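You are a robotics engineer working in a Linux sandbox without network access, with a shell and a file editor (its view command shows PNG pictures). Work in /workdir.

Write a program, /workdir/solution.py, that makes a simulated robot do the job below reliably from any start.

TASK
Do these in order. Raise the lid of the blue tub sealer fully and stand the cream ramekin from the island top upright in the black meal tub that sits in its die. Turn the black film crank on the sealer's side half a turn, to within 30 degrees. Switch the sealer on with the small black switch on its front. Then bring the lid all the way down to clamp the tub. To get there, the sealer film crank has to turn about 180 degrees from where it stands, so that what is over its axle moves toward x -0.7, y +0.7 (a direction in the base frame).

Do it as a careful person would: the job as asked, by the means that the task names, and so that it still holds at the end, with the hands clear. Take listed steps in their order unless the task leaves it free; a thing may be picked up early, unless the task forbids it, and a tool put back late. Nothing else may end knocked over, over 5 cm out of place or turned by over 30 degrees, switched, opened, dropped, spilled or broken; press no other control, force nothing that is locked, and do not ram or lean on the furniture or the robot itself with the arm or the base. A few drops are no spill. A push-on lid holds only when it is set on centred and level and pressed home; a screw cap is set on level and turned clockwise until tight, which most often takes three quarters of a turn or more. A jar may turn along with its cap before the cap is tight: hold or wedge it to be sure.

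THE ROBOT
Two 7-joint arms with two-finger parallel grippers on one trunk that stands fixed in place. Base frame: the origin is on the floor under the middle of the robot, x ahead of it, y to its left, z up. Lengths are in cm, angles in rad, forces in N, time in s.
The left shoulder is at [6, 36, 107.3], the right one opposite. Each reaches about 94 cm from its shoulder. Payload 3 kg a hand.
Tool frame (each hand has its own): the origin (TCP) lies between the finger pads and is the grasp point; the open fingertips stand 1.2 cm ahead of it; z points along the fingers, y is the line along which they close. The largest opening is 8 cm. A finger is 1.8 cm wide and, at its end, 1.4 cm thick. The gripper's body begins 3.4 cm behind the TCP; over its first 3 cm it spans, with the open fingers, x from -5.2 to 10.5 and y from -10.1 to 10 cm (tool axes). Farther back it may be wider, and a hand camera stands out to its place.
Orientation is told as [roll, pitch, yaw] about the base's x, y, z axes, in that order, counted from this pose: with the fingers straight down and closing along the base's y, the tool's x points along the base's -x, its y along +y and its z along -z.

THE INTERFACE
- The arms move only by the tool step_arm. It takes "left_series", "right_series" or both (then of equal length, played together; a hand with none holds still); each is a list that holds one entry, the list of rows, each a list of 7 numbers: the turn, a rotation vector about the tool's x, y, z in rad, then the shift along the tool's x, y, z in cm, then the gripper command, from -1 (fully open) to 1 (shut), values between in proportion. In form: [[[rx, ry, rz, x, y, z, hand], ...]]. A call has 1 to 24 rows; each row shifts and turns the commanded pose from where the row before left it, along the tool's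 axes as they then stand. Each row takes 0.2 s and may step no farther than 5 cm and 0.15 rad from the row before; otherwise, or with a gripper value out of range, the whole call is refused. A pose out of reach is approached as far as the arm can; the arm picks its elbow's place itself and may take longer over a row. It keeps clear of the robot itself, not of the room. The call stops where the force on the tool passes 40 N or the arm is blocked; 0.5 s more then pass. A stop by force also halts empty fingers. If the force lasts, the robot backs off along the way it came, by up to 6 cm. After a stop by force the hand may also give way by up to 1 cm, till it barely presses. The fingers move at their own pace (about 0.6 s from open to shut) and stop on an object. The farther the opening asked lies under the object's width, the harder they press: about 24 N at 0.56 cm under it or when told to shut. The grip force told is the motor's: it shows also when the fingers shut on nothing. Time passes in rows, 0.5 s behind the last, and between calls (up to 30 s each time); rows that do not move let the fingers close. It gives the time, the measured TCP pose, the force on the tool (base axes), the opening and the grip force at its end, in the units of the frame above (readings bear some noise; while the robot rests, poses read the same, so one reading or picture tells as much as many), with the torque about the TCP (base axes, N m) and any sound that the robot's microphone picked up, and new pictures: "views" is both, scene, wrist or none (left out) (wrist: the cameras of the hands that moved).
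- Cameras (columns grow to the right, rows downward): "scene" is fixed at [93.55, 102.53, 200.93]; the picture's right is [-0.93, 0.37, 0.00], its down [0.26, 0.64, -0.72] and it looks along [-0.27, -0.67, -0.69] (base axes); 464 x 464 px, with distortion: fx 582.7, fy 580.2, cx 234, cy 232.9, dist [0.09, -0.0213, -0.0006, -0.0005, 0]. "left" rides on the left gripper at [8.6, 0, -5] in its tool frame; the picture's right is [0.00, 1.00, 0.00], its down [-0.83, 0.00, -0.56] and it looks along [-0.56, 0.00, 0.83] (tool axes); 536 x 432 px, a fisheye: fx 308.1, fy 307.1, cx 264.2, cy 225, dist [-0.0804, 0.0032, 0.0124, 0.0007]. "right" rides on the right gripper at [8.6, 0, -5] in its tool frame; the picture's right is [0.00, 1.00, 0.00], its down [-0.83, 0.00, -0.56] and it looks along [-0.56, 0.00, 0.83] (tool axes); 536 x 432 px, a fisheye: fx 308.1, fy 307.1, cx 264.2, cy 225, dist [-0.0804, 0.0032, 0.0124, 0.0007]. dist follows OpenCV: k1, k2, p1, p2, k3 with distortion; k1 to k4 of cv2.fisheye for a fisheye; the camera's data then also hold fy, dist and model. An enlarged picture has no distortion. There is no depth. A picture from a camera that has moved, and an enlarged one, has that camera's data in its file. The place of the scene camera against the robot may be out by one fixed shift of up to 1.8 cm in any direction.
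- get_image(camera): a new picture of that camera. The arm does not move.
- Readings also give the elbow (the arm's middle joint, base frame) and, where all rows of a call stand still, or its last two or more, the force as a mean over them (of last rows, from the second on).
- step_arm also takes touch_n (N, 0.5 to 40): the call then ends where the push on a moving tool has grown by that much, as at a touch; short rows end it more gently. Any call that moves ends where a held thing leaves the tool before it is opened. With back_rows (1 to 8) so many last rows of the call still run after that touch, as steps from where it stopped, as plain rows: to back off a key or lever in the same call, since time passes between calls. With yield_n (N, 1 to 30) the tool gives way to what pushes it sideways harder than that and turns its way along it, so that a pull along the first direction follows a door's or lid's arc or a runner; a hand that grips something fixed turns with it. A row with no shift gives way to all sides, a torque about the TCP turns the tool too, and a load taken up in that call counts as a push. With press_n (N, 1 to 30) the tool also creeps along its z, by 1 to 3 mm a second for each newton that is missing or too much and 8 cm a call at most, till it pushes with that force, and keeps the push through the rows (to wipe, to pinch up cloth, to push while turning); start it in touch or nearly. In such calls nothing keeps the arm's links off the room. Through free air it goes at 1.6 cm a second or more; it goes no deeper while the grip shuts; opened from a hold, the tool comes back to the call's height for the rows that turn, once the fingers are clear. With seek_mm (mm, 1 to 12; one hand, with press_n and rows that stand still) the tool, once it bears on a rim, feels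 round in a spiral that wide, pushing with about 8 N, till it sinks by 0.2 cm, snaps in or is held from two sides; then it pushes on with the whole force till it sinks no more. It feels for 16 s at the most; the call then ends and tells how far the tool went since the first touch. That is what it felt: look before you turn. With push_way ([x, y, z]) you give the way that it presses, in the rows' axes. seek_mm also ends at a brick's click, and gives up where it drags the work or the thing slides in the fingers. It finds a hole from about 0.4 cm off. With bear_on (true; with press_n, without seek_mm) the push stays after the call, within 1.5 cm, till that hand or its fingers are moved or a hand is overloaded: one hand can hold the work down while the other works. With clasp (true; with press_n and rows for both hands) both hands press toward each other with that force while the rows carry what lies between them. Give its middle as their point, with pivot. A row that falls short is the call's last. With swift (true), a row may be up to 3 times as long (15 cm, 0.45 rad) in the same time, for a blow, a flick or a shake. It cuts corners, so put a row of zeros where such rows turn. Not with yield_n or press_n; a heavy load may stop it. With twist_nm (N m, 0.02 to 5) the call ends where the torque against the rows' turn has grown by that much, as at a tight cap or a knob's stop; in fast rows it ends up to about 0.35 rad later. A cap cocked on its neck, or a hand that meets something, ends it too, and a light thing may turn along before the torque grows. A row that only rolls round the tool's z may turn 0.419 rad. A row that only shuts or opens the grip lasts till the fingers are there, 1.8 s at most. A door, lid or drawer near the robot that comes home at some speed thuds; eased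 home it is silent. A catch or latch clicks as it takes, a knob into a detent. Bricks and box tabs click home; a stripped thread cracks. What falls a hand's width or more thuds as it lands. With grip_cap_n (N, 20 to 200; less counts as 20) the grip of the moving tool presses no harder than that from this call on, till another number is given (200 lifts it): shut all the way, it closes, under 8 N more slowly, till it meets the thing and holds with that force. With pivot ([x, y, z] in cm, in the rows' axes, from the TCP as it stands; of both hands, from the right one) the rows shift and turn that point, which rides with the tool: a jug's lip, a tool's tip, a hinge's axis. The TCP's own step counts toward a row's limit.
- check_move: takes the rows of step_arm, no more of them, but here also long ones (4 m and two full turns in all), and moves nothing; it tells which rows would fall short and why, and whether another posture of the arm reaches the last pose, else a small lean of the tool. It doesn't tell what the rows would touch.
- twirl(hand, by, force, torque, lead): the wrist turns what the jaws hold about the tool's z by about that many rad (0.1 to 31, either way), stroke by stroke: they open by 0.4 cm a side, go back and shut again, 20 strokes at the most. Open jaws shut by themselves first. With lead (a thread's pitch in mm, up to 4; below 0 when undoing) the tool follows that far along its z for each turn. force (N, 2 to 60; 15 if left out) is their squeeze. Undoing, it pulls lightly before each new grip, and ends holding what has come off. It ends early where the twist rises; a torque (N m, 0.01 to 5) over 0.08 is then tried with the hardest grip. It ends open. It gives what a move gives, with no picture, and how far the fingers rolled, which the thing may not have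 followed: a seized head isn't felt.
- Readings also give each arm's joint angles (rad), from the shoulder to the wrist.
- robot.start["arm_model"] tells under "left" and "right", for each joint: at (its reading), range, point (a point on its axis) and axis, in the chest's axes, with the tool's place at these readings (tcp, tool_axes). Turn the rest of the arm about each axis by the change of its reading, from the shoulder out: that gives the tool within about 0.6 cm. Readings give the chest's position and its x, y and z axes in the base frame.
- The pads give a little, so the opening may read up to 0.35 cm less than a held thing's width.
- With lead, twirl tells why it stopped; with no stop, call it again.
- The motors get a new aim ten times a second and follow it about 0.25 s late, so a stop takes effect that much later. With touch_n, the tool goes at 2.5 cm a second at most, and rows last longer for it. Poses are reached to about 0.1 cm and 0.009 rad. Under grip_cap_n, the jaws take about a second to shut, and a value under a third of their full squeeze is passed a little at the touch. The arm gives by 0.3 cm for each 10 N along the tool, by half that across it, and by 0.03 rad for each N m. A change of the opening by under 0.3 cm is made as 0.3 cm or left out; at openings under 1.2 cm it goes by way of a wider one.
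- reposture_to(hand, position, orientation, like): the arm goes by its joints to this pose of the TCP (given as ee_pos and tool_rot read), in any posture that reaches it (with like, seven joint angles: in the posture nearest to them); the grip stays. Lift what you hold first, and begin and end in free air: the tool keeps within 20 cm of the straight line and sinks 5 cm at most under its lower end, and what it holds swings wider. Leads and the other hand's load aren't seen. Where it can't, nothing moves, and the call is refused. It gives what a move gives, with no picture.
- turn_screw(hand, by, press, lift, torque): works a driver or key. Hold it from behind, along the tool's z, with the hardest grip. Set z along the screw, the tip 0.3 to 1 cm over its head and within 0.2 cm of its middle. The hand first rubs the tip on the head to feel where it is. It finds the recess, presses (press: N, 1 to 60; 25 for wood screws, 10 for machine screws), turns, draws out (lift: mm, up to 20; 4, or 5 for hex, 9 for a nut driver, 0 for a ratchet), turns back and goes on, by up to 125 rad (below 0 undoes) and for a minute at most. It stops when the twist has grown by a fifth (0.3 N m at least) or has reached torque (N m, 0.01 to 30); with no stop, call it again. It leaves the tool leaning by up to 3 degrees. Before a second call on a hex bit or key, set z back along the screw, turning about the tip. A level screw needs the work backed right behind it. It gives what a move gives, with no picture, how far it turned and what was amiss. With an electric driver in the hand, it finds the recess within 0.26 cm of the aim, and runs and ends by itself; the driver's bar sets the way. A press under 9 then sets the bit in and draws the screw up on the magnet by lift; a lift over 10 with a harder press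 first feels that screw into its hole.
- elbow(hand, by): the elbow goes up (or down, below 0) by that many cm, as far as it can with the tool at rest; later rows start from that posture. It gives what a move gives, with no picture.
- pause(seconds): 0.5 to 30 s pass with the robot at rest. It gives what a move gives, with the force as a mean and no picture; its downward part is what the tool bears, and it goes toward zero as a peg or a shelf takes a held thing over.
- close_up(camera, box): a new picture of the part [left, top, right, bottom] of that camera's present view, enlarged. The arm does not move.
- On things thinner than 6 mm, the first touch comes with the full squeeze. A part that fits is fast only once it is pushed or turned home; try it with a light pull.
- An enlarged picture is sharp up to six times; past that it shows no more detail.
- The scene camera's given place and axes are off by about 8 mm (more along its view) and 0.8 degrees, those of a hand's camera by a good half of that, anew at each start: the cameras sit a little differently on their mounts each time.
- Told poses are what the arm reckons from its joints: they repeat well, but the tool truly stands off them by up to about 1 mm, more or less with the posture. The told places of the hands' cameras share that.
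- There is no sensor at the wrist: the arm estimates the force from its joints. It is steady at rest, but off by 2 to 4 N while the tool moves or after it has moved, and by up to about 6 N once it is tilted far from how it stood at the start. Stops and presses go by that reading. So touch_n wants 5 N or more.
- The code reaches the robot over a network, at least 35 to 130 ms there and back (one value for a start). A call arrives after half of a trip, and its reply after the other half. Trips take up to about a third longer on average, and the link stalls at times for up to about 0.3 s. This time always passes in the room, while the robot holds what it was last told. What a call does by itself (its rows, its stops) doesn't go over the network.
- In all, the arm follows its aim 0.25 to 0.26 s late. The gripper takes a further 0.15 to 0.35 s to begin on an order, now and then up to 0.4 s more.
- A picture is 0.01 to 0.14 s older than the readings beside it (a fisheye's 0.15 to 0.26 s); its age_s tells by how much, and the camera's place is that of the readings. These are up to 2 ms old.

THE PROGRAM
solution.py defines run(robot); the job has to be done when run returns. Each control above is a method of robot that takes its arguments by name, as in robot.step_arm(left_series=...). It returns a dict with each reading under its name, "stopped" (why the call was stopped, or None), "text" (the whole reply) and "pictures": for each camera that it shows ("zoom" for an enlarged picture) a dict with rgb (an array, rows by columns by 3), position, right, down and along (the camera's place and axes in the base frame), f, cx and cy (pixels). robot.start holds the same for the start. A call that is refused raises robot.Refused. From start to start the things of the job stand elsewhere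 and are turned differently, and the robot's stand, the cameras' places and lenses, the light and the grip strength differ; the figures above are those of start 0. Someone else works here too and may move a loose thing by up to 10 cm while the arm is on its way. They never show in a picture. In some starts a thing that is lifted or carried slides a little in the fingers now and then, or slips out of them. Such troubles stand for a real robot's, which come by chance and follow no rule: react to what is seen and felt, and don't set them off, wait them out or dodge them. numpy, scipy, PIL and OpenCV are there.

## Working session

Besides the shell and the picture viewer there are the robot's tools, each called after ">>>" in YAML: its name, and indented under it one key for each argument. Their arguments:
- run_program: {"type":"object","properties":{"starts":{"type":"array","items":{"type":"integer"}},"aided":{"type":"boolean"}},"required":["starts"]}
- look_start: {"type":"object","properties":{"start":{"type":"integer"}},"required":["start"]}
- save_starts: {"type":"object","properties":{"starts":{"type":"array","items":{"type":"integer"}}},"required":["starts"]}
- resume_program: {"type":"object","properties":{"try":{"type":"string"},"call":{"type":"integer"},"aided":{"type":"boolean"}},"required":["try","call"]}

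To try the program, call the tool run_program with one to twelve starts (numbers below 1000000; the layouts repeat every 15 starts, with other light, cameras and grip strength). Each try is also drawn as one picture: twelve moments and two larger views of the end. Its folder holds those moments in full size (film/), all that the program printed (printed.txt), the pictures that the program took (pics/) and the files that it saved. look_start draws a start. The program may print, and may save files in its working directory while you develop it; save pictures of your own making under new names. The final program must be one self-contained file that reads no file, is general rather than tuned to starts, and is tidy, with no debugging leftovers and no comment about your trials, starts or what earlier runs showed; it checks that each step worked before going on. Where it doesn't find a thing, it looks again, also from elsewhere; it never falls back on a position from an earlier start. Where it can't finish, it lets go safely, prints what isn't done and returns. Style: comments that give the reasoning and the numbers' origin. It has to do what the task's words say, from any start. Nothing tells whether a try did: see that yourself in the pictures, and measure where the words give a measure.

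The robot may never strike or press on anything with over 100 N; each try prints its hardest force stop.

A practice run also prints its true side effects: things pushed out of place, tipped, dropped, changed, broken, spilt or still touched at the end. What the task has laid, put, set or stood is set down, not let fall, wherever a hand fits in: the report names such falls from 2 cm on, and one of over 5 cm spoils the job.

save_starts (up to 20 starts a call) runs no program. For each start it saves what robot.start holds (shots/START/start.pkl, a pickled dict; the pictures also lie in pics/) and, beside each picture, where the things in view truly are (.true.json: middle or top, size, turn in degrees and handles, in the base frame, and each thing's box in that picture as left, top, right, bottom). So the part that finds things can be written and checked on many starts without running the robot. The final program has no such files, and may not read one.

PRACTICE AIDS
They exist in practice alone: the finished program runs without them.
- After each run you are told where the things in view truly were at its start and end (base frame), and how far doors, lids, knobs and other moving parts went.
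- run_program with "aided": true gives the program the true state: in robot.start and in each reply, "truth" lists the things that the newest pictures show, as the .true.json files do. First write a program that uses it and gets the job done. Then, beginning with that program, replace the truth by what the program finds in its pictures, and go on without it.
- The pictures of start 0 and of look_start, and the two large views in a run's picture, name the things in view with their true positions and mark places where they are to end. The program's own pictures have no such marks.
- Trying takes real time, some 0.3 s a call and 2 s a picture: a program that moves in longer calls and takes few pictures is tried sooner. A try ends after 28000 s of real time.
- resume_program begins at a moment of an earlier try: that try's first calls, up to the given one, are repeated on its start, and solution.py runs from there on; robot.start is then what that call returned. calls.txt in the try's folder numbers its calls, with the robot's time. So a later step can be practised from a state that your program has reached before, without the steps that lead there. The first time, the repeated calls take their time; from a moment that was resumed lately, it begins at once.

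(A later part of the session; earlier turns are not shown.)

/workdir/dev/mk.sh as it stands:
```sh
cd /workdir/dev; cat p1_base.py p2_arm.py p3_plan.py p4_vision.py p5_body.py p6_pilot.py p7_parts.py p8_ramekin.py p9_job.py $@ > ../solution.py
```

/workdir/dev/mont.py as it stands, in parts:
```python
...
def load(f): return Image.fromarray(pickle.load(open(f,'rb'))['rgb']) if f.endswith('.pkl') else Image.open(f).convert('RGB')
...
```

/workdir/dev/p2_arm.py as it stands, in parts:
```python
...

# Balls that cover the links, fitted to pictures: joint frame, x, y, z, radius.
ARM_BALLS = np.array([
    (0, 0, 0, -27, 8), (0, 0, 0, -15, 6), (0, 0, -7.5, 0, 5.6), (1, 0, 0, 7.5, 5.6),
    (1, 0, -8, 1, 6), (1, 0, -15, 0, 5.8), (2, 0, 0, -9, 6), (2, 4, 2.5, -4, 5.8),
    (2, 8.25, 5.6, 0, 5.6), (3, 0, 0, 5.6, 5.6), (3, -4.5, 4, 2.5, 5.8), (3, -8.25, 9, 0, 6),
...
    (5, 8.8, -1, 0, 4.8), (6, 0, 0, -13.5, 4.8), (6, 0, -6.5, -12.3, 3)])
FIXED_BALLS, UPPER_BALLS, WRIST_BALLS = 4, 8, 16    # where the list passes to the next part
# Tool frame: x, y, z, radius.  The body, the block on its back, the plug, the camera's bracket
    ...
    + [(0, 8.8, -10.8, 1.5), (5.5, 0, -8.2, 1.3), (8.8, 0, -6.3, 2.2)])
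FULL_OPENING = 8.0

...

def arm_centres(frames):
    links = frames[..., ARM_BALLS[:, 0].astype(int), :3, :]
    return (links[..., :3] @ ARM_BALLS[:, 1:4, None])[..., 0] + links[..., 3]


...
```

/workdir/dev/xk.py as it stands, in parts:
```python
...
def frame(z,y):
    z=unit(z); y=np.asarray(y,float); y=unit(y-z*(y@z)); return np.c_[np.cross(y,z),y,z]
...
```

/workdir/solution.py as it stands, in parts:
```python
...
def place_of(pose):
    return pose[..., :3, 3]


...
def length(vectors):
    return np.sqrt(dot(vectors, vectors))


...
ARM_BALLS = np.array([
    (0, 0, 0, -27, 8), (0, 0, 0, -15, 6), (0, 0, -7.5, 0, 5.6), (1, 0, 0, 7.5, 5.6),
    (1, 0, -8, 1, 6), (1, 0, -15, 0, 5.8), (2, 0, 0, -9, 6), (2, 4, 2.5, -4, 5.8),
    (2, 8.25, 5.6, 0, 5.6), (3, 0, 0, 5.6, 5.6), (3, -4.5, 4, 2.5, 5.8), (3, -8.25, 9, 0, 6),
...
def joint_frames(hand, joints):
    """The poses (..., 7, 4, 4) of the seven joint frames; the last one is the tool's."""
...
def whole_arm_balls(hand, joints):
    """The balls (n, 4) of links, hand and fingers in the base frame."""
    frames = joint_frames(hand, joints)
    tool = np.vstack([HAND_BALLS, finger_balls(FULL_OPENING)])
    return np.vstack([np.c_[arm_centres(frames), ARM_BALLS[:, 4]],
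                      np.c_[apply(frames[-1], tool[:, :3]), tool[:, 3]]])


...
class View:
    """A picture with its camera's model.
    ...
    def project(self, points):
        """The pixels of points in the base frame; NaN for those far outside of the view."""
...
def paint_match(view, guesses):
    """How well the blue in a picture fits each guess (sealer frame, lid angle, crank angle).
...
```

View /workdir/pics/m.png

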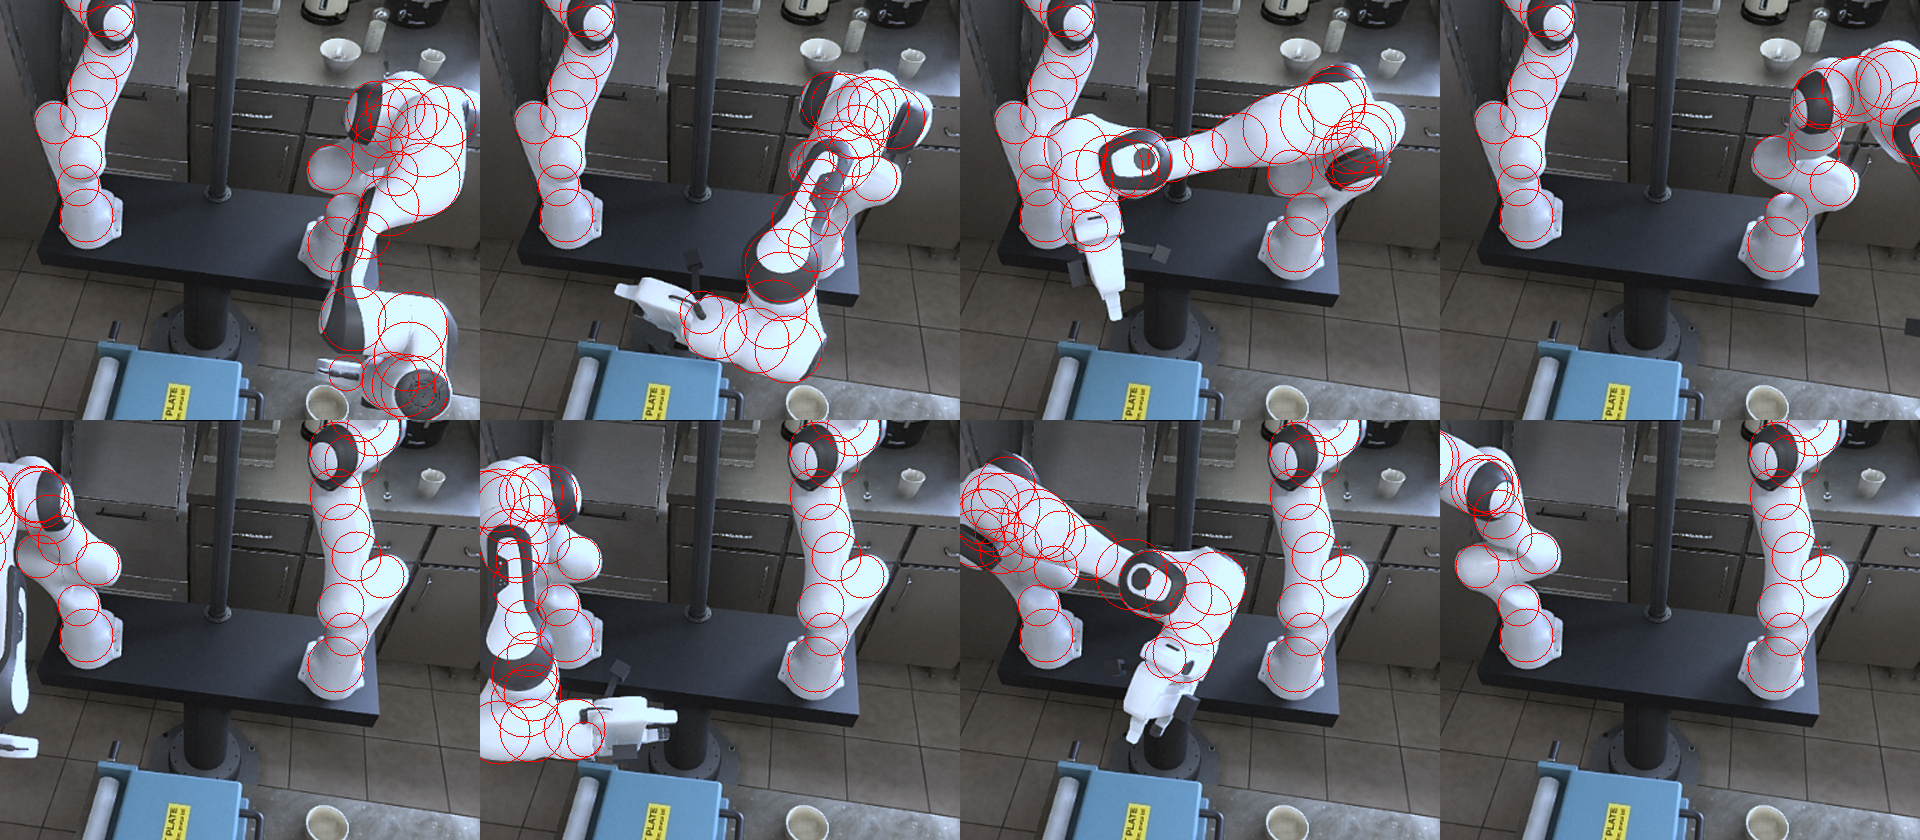

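```bash
cd /workdir && cat > dev/t_ov3.py <<'E'
import sys,pickle,json,os; sys.path.insert(0,'/workdir'); os.chdir('/tmp')
from solution import *
from PIL import Image
ims=[]
D=pickle.load(open('/workdir/runs/013_start1/arm.pkl','rb'))
col=[(255,0,0),(0,200,0),(0,0,255),(255,0,255),(255,160,0),(0,200,200),(120,0,0)]
for n,h,j in eval(sys.argv[1]):
    d,J=D[n]
    v=View.__new__(View); v.__dict__=d; K=4
    im=cv2.resize(v.rgb.clip(0,255).astype(np.uint8),None,fx=K,fy=K,interpolation=cv2.INTER_CUBIC)
    for f,b in zip(ARM_BALLS[:,0],whole_arm_balls(h,J[h])):
        if abs(f-j+0.5)>1.6: continue
        # outline of the ball
        ray=b[:3]-place_of(v.pose); dist=length(ray); ray/=dist; e1=np.cross(ray,[0,0,1]); e1/=length(e1); e2=np.cross(ray,e1); a=np.linspace(0,6.283,40)[:,None]
        u=(v.project(b[:3]+b[3]*(np.cos(a)*e1+np.sin(a)*e2))+0.5)*K
        if np.isfinite(u).all(): cv2.polylines(im,[u.astype(np.int32)],True,col[int(f)],1)
    c=(v.project(place_of(joint_frames(h,J[h]))[j][None])[0]*K).astype(int)
    im=np.pad(im,((600,600),(600,600),(0,0)))
    ims.append(im[c[1]+600-280:c[1]+600+280,c[0]+600-280:c[0]+600+280])
Image.fromarray(np.vstack([np.hstack(ims[:3]),np.hstack(ims[3:])])).save('/workdir/pics/m.png')
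E
python3 dev/t_ov3.py "[(0,'left',3),(1,'left',3),(2,'left',3),(3,'left',3),(5,'right',3),(6,'right',3)]"
```

```text
(no output)
```

View /workdir/pics/m.png

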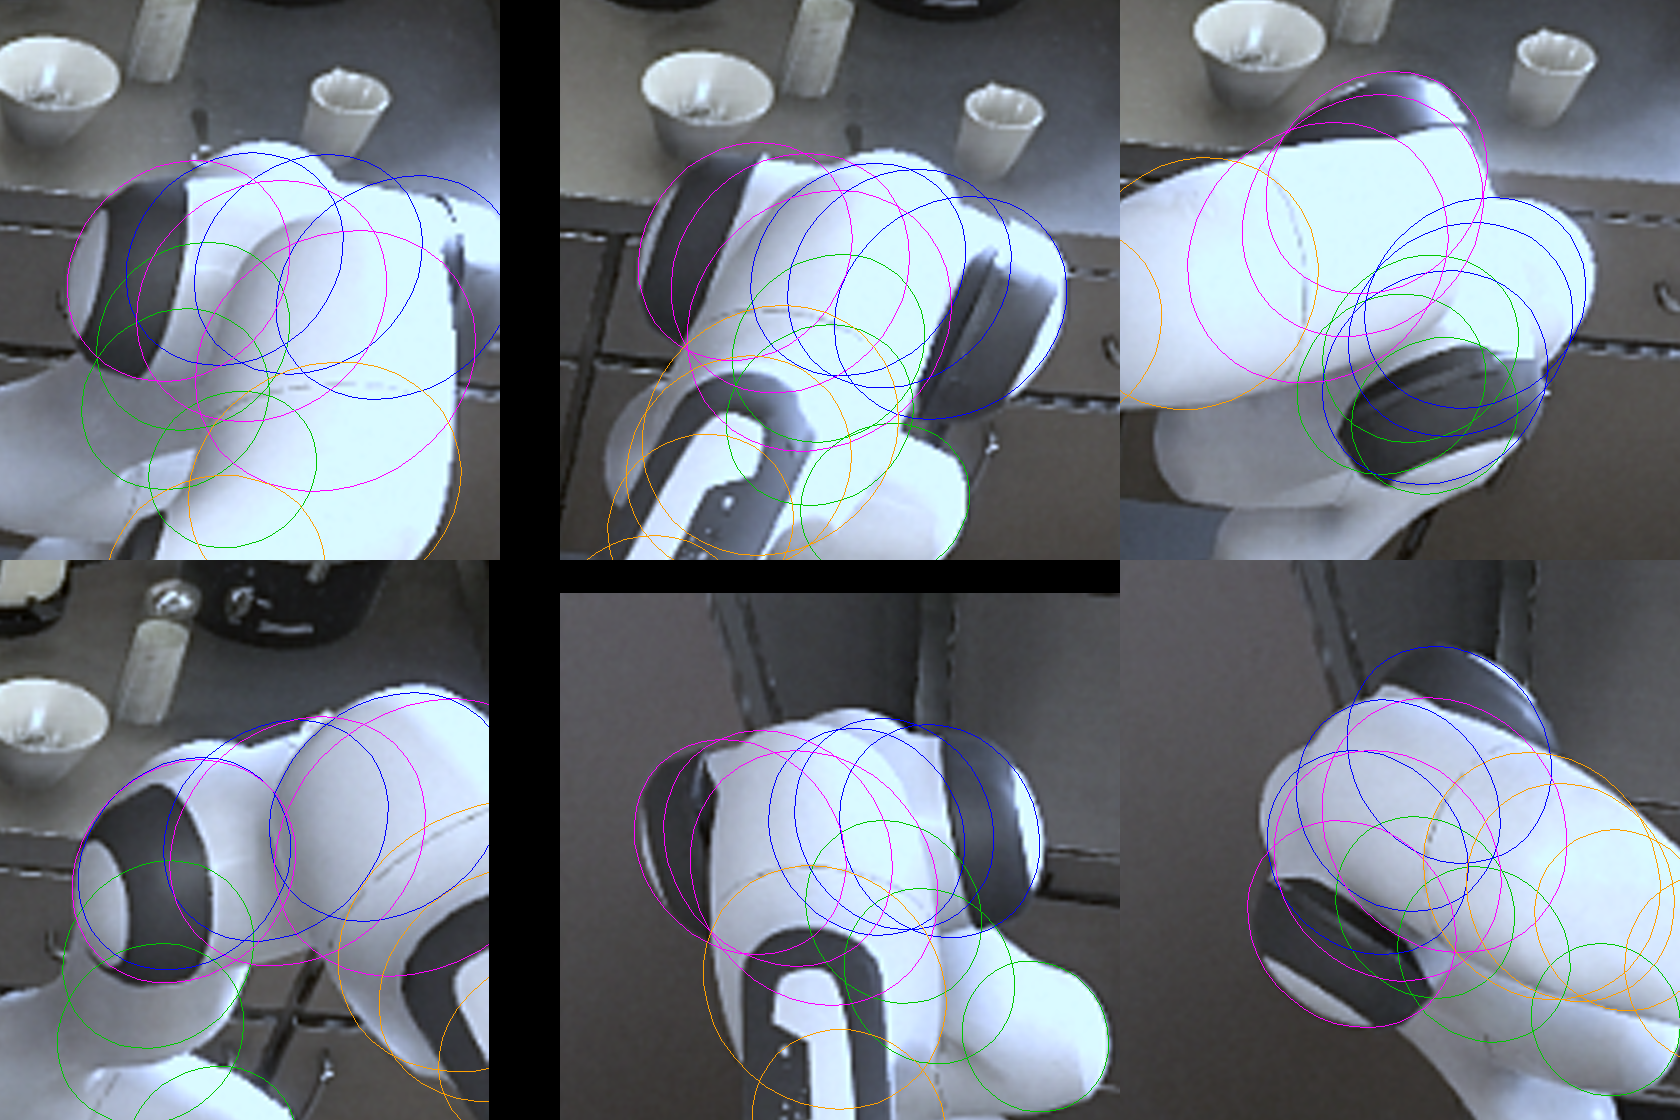

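```bash
cd /workdir && python3 - <<'E'
p='dev/p2_arm.py'; s=open(p).read()
a=s.index('ARM_BALLS = np.array(['); b=s.index('FIXED_BALLS, UPPER_BALLS')
s=s[:a]+'''ARM_BALLS = np.array([
    (0, 0, 0, -27, 8), (0, 0, 0, -15, 6), (0, 0, 7.5, 0, 5.6), (1, 0, 0, -7.5, 5.6),
    (1, 0, -8, -1, 6), (1, 0, -15, 0, 5.8), (2, 0, 0, -9, 6), (2, 4, -2.5, -4, 6.2),
    (2, 8.25, -5.6, 0, 5.8), (3, 0, 0, -5.6, 5.8), (3, -4.5, 4, -2.5, 6.2), (3, -8.25, 9, 0, 6),
    (4, 0, 0, -23, 5.8), (4, 0, -4.5, -18, 4.8), (4, 0, -7.5, -13, 3.8), (4, 0, -8.5, -7, 4),
    (4, 0, -8.3, 0, 5), (5, 0, 0, 0, 5.2), (5, 4.5, 0, 0, 5.2), (5, 8.8, 3.6, 0, 4.8),
    (5, 8.8, -1, 0, 4.8), (6, 0, 0, -13.5, 4.8), (6, 0, -6.5, -12.3, 3)])
'''+s[b:]
open(p,'w').write(s)
E
sh dev/mk.sh; sed -i 's/if abs(f-j+0.5)>1.6: continue/if abs(f-j+0.5)>1.7: continue/; s/for f,b in zip(ARM_BALLS\[:,0\],whole_arm_balls(h,J\[h\])):/for f,b in zip(np.r_[ARM_BALLS[:,0],[6]*99],whole_arm_balls(h,J[h])):/; s/\[j\]\[None\]/[j][None] if j<5 else place_of(joint_frames(h,J[h]))[5:].mean(0)[None]*0.7+0.3*place_of(joint_frames(h,J[h]))[5]/' dev/t_ov3.py; sed -i 's/im\[c\[1\]+600-280:c\[1\]+600+280,c\[0\]+600-280:c\[0\]+600+280\]/im[c[1]+600-330:c[1]+600+330,c[0]+600-330:c[0]+600+330]/; s/K=4/K=3/' dev/t_ov3.py;  python3 dev/t_ov3.py "[(0,'left',5),(1,'left',5),(2,'left',5),(0,'left',5),(5,'right',5),(6,'right',5)]"
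```

```text
(no output)
```

View /workdir/pics/m.png

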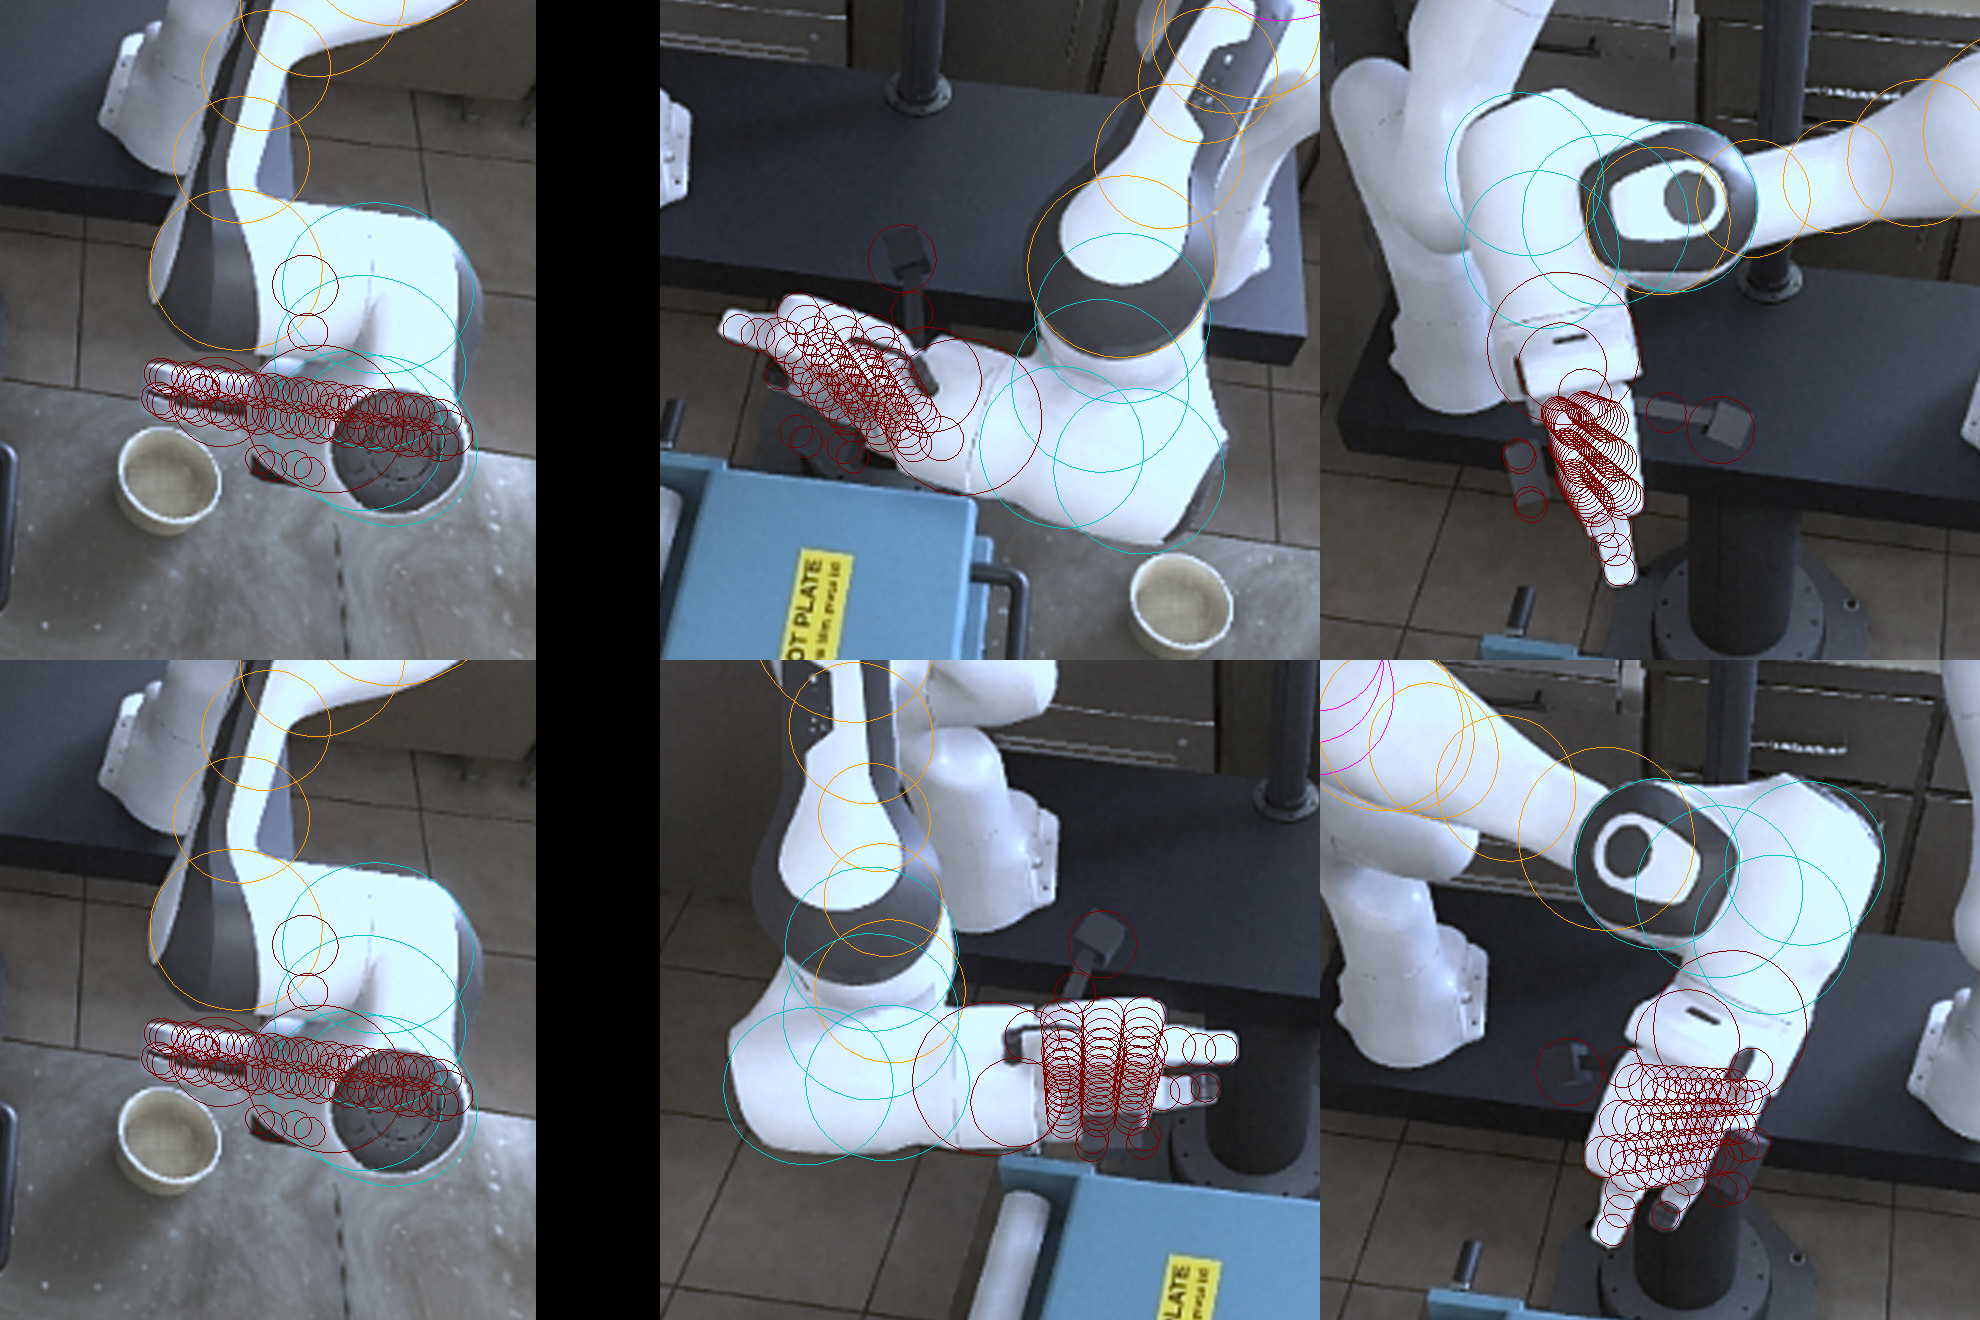

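```bash
cd /workdir && grep -n "BEGIN\|block" runs/011_start13/log.txt | head -20; python3 - <<'E'
p='dev/p2_arm.py'; s=open(p).read()
a=s.index('# Balls that cover the links'); b=s.index('FULL_OPENING = 8.0')
s=s[:a]+'''# Balls that cover the right arm's links, fitted to pictures: joint frame, x, y, z, radius.
ARM_BALLS = np.array([
    (0, 0, 0, -27, 8), (0, 0, 0, -15, 6), (0, 0, -7.5, 0, 5.6), (1, 0, 0, 7.5, 5.6),
    (1, 0, -8, 1, 6), (1, 0, -15, 0, 5.8), (2, 0, 0, -9, 6), (2, 4, 2.5, -4, 6.2),
    (2, 8.25, 5.6, 0, 5.8), (3, 0, 0, 5.6, 5.8), (3, -4.5, 4, 2.5, 6.2), (3, -8.25, 9, 0, 6),
    (4, 0, 0, -23, 5.8), (4, 0, 4.5, -18, 4.8), (4, 0, 7.5, -13, 3.8), (4, 0, 8.5, -7, 4),
    (4, 0, 8.3, 0, 5), (5, 0, 0, 0, 5.4), (5, 4.5, 0, 0, 5.2), (5, 8.8, 3.6, 0, 4.8),
    (5, 8.8, -1, 0, 4.8), (6, 0, 0, -13.5, 4.8), (6, 0, -6.5, -12.3, 3)])
FIXED_BALLS, UPPER_BALLS, WRIST_BALLS = 4, 8, 16    # where the list passes to the next part
BALL_FRAMES = ARM_BALLS[:, 0].astype(int)
# The left arm is the right one's mirror image; sideways is y or z by turns, frame by frame.
BALL_PLACES = {"right": ARM_BALLS[:, 1:4],
               "left": ARM_BALLS[:, 1:4] * np.array([(1, -1, 1), (1, 1, -1)])[BALL_FRAMES % 2]}
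# Tool frame: x, y, z, radius.  The body, the block on its back, the plug (on one side or the
# other), the camera's bracket and the camera.
HAND_BALLS = np.array(
    [(x, y, z, 1.2) for y in np.linspace(-9, 9, 10) for z in (-4.5, -6.8, -9.1) for x in (-0.9, 0.9)]
    + [(-4.3, y, z, 1.0) for y in (-1.3, 1.3) for z in (-4.3, -7.5)]
    + [(0, -8.8, -10.8, 1.5), (0, 8.8, -10.8, 1.5), (5.5, 0, -8.2, 1.3), (8.8, 0, -6.3, 2.2)])
'''+s[b:]
s=s.replace('''def arm_centres(frames):
    links = frames[..., ARM_BALLS[:, 0].astype(int), :3, :]
    return (links[..., :3] @ ARM_BALLS[:, 1:4, None])[..., 0] + links[..., 3]''','''def arm_centres(hand, frames):
    links = frames[..., BALL_FRAMES, :3, :]
    return (links[..., :3] @ BALL_PLACES[hand][..., None])[..., 0] + links[..., 3]''').replace('arm_centres(frames)','arm_centres(hand, frames)')
open(p,'w').write(s)
p='dev/p3_plan.py'; s=open(p).read()
s=s.replace('arm_centres(frames)','arm_centres(hand, frames)')
open(p,'w').write(s)
E
sh dev/mk.sh; sed -i 's/K=3/K=4/; s/if abs(f-j+0.5)>1.7: continue/if abs(f-j+0.5)>1.7 or b[3]<1.4: continue/' dev/t_ov3.py;  python3 dev/t_ov3.py "[(0,'left',5),(1,'left',5),(2,'left',5),(5,'right',4),(5,'right',5),(6,'right',5)]"
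```

```text
1:BEGIN right score 2.92 best 2.92 choice 41 len 1 {'lid': 3.0, 'crank': 0.0, 'switch': 0.0}
3:BEGIN right score 2.49 best 2.49 choice 209 len 1 {'lid': 3.0, 'crank': 0.0, 'switch': 0.0}
5:BEGIN right score 1.8 best 1.8 choice 34 len 1 {'lid': 3.0, 'crank': 0.0, 'switch': 0.0}
10:BEGIN right score 2.09 best 2.09 choice 286 len 17 {'lid': 3.0, 'crank': 0.0, 'switch': 0.0}
23:BEGIN right score 2.72 best 2.72 choice 266 len 1 {'lid': (85.5), 'crank': 0.0, 'switch': 0.0}
25:BEGIN right score 2.97 best 2.97 choice 47 len 1 {'lid': (85.5), 'crank': 0.0, 'switch': 0.0}
29:BEGIN left score 1.79 best 1.79 choice 243 len 24 {'lid': (85.5), 'crank': 0.0, 'switch': 0.0}
41:58 step l t 79.1 at [-6.34  7.7  17.08] F [-0.5  0.1  0.7] w 0.67 ['the left forearm leant on something, up to 45 N', 'hardest press of base, trunk or arm so far: 44 N', 'stopped in row 20 (left hand): the arm was blocked (forearm on something outside); the commanded pose is now t']
51:BEGIN right score 2.28 best 2.28 choice 249 len 1 {'lid': (85.5), 'crank': 0.0, 'switch': 0.0}
```

View /workdir/pics/m.png

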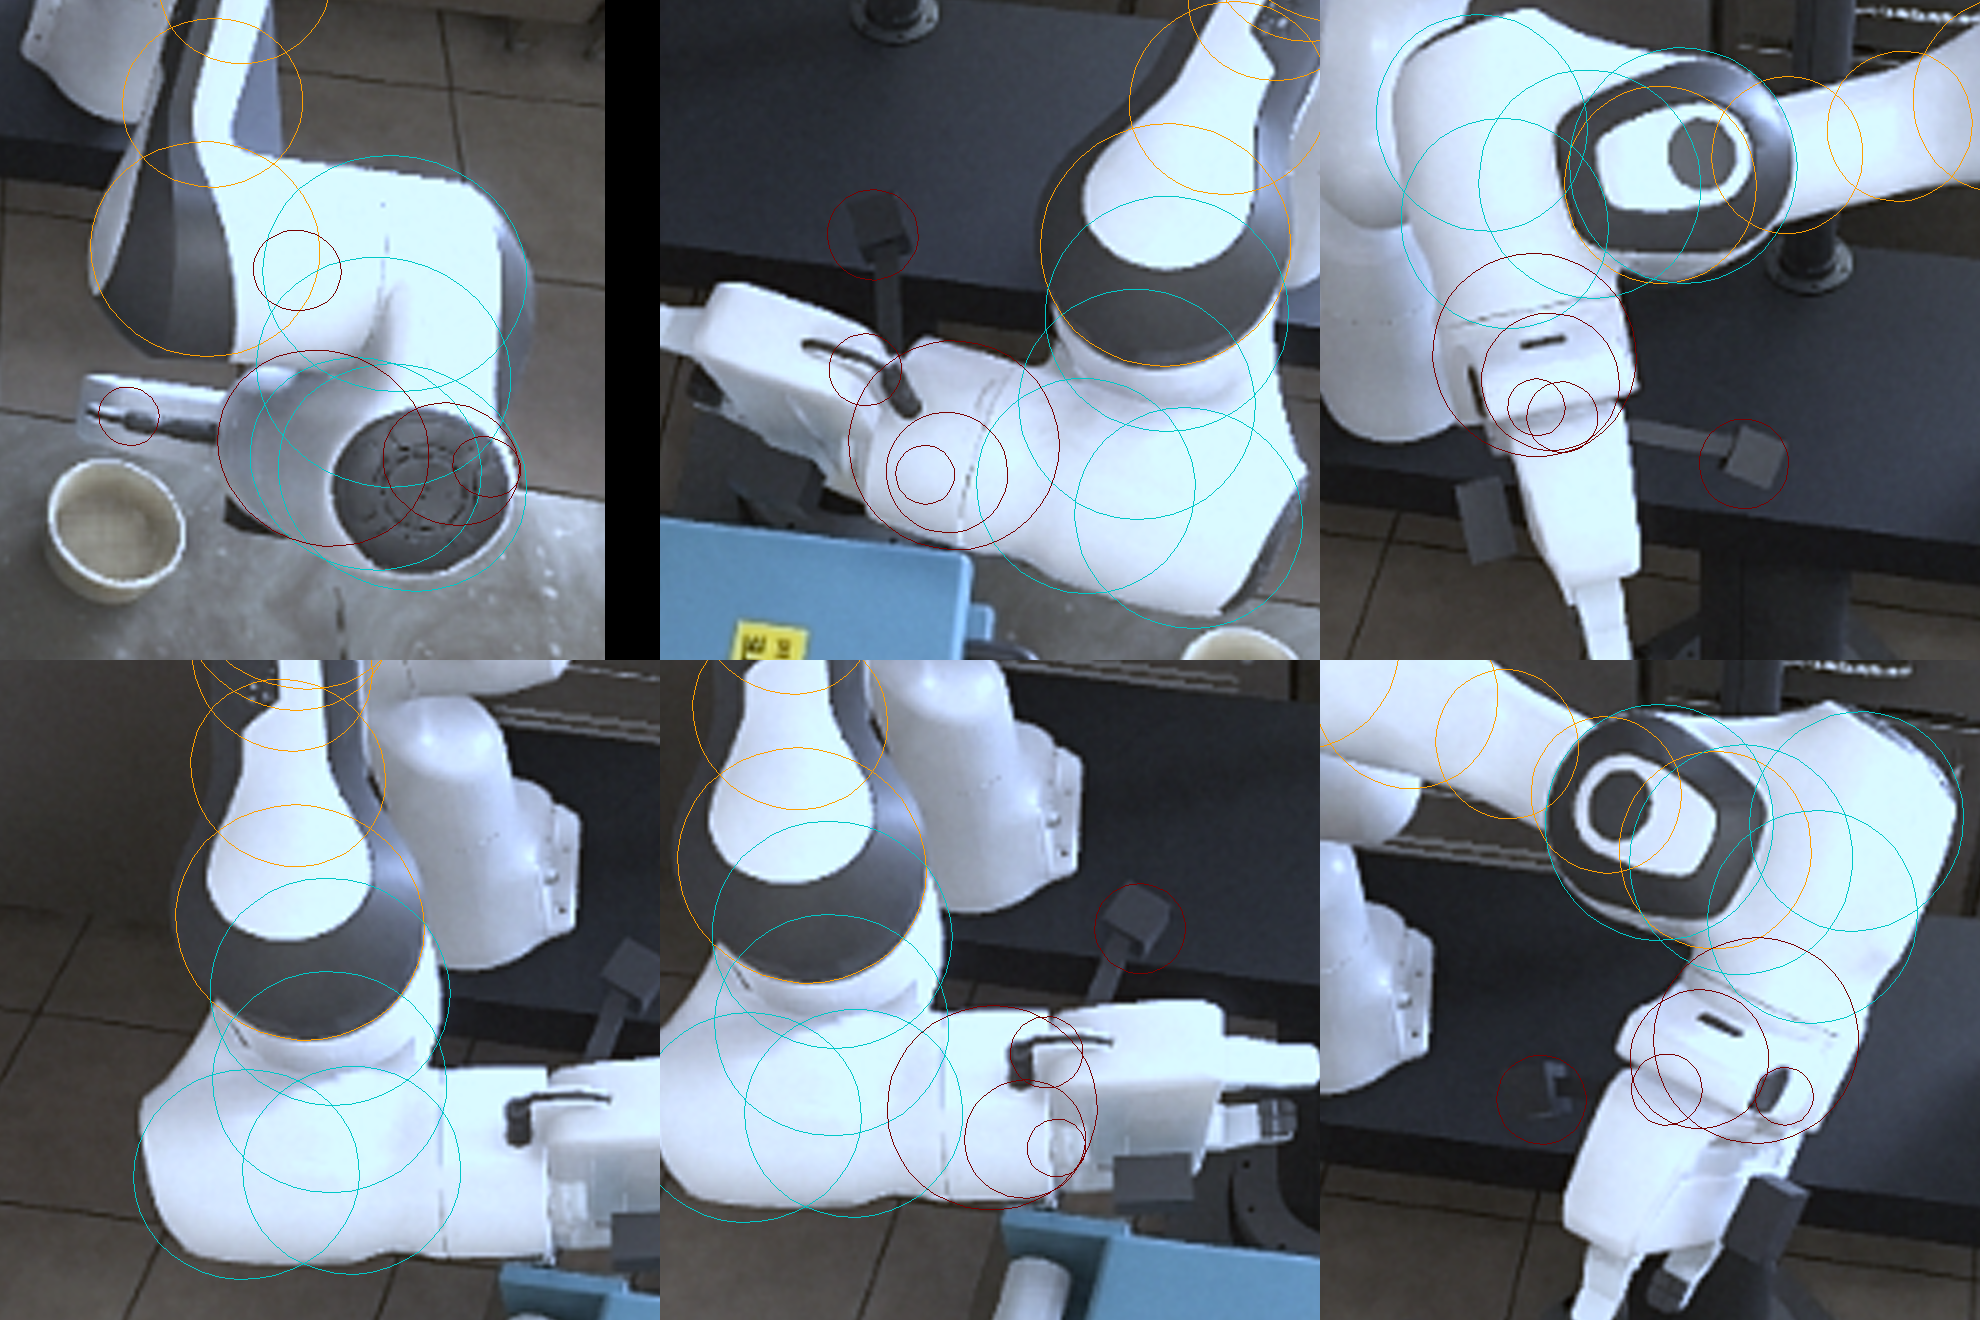

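```bash
cd /workdir && cat > dev/t_sv.py <<'E'
import sys,pickle,json,os; sys.path.insert(0,'/workdir'); os.chdir('/tmp')
from solution import *
from PIL import Image
rows=[]
for run_ in ('011_start0','011_start4'):
  for tag in ('lid','crank','switch','clamp'):
    S,ang,J,V=pickle.load(open(f'/workdir/runs/{run_}/{tag}.pkl','rb'))
    vs=[]
    for d in V:
        v=View.__new__(View); v.__dict__=d; vs.append(v)
    rows.append([cv2.resize(v.rgb,(400,330)) for v in vs])
    for v in vs:
        v.rgb=v.rgb.astype(np.float32)
        A=np.arange(0,91,3); s=paint_match(v,[(S,a,ang['crank']) for a in A]); C=np.arange(0,360,10); c=paint_match(v,[(S,ang['lid'],a) for a in C])
        print(run_,tag,v.camera,'lid',round(ang['lid']),A[s.argmax()],round(s.max()-np.median(s),3),'crank',round(ang['crank']),C[c.argmax()],round(c.max()-np.median(c),4))
Image.fromarray(np.vstack([np.hstack(r) for r in rows[4:]])).save('/workdir/pics/m.png')
E
python3 dev/t_sv.py
```

```text
011_start0 lid scene lid 85 87 0.023 crank 0 0 0.0
011_start0 lid left lid 85 84 0.138 crank 0 0 0.0
011_start0 lid right lid 85 0 0.0 crank 0 0 0.0
011_start0 lid left lid 85 45 0.001 crank 0 0 0.0
011_start0 crank scene lid 85 87 0.022 crank 180 0 0.0
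011_start0 crank left lid 85 42 0.0 crank 180 0 0.0
011_start0 crank right lid 85 87 0.02 crank 180 190 0.0052
011_start0 crank right lid 85 87 0.024 crank 180 190 0.007
011_start0 switch scene lid 85 87 0.024 crank 180 0 0.0
011_start0 switch left lid 85 45 0.0 crank 180 0 0.0
011_start0 switch right lid 85 0 0.0 crank 180 0 0.0
011_start0 switch left lid 85 75 0.008 crank 180 0 0.0
011_start0 clamp scene lid 0 0 0.03 crank 180 0 0.0
011_start0 clamp left lid 0 0 0.03 crank 180 0 0.0
011_start0 clamp right lid 0 0 0.0 crank 180 0 0.0
011_start0 clamp left lid 0 0 0.045 crank 180 0 0.0
011_start4 lid scene lid 86 87 0.019 crank 0 0 0.0
011_start4 lid left lid 86 0 0.0 crank 0 0 0.0
011_start4 lid right lid 86 84 0.087 crank 0 0 0.0
011_start4 lid right lid 86 78 0.008 crank 0 0 0.0
011_start4 crank scene lid 86 87 0.019 crank 170 0 0.0
011_start4 crank left lid 86 0 0.0 crank 170 0 0.0
011_start4 crank right lid 86 30 0.004 crank 170 170 0.0087
011_start4 crank right lid 86 0 0.005 crank 170 170 0.0058
011_start4 switch scene lid 86 87 0.019 crank 170 0 0.0
011_start4 switch left lid 86 0 0.0 crank 170 0 0.0
011_start4 switch right lid 86 36 0.002 crank 170 0 0.0
011_start4 switch right lid 86 54 0.004 crank 170 0 0.0
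011_start4 clamp scene lid 0 0 0.028 crank 170 0 0.0
011_start4 clamp left lid 0 0 0.0 crank 170 0 0.0
011_start4 clamp right lid 0 0 0.029 crank 170 0 0.0
011_start4 clamp right lid 0 0 0.038 crank 170 0 0.0
```

View /workdir/pics/m.png

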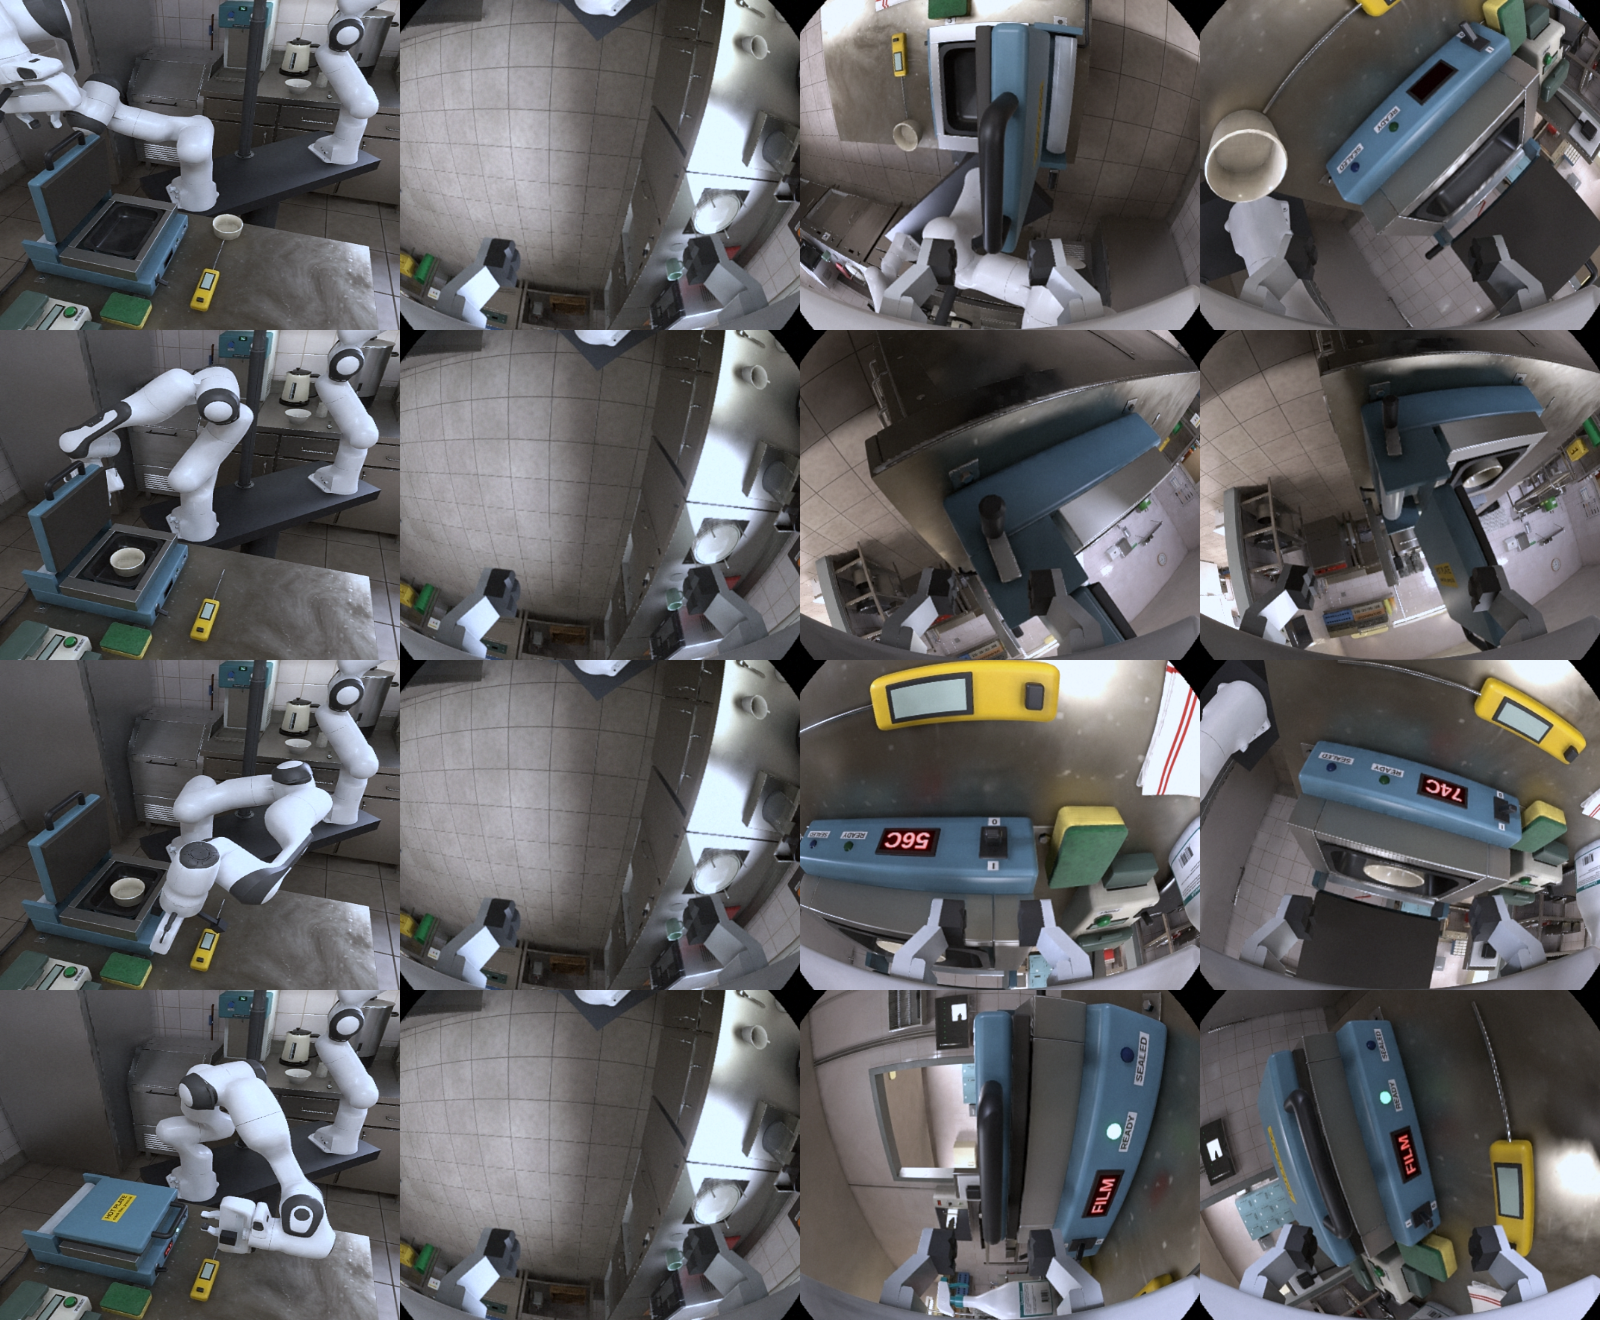

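```bash
cd /workdir && sed -i 's/rows\[4:\]/rows[:4]/' dev/t_sv.py && python3 dev/t_sv.py >/dev/null; tail -22 runs/011_start0/log.txt; ls runs/011_start0
```

```text
BEGIN left score 2.57 best 2.57 choice 231 len 11 {'lid': (44.4), 'crank': (180.3), 'switch': (44.6)}
138 step l t 206.1 at [ 2.01  9.13 31.7 ] F [0.6 1.1 0.4] w 3.59 
139 step l t 208.1 at [ 2.01  9.18 31.7 ] F [0.5 1.1 0.6] w 1.58 
140 step l t 211.1 at [ 2.03 16.71 15.03] F [ 0.3 -4.2 -0.6] w 1.58 
141 step l t 211.9 at [ 2.04 16.71 14.87] F [-0.2 -3.5  1. ] w 1.58 
142 step l t 212.7 at [ 2.04 16.74 14.69] F [-0.1 -3.5  3. ] w 1.58 
143 step l t 213.5 at [ 2.04 16.74 14.64] F [-0.8 -3.1  4.8] w 1.58 
144 step l t 214.4 at [ 2.04 16.7  14.56] F [-1.3 -2.7  8.4] w 1.58 
145 step l t 215.2 at [ 2.04 16.73 14.48] F [-2.  -1.8 11.5] w 1.58 
146 step l t 216.0 at [ 2.04 16.74 14.45] F [-2.  -1.5 14.6] w 1.58 
147 step l t 216.8 at [ 2.03 16.74 14.36] F [-2.8 -0.8 17.7] w 1.58 
148 step l t 217.6 at [ 2.03 16.72 14.31] F [-3.   0.2 21.4] w 1.58 
149 step l t 218.4 at [ 2.02 16.74 13.54] F [-1.9 -0.1 10.3] w 1.58 ['heard: click']
150 step l t 219.2 at [ 2.02 16.74 13.55] F [-2.3 -0.3  2.5] w 1.58 
151 step l t 220.4 at [ 2.14 16.82 13.47] F [ 0.4  0.1 -0.4] w 3.59 
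152 step l t 221.9 at [ 2.04 23.82 13.29] F [ 1.1 -1.2 -1.2] w 3.59 
153 pic scene [(([0. , 3.1, 8.7]), 0)]
154 pic left []
155 pic right []
159 step l t 226.8 at [ 3.16 28.59 12.74] F [-0.6 -1.   0.9] w 7.96 
BEGIN left score 2.93 best 2.93 choice 119 len 1 {'lid': (-0.4), 'crank': (180.3), 'switch': (44.6)}
160 pic left []
calls.txt
clamp.pkl
crank.pkl
film
film.png
lid.pkl
log.txt
pics
printed.txt
solution.py
switch.pkl
```

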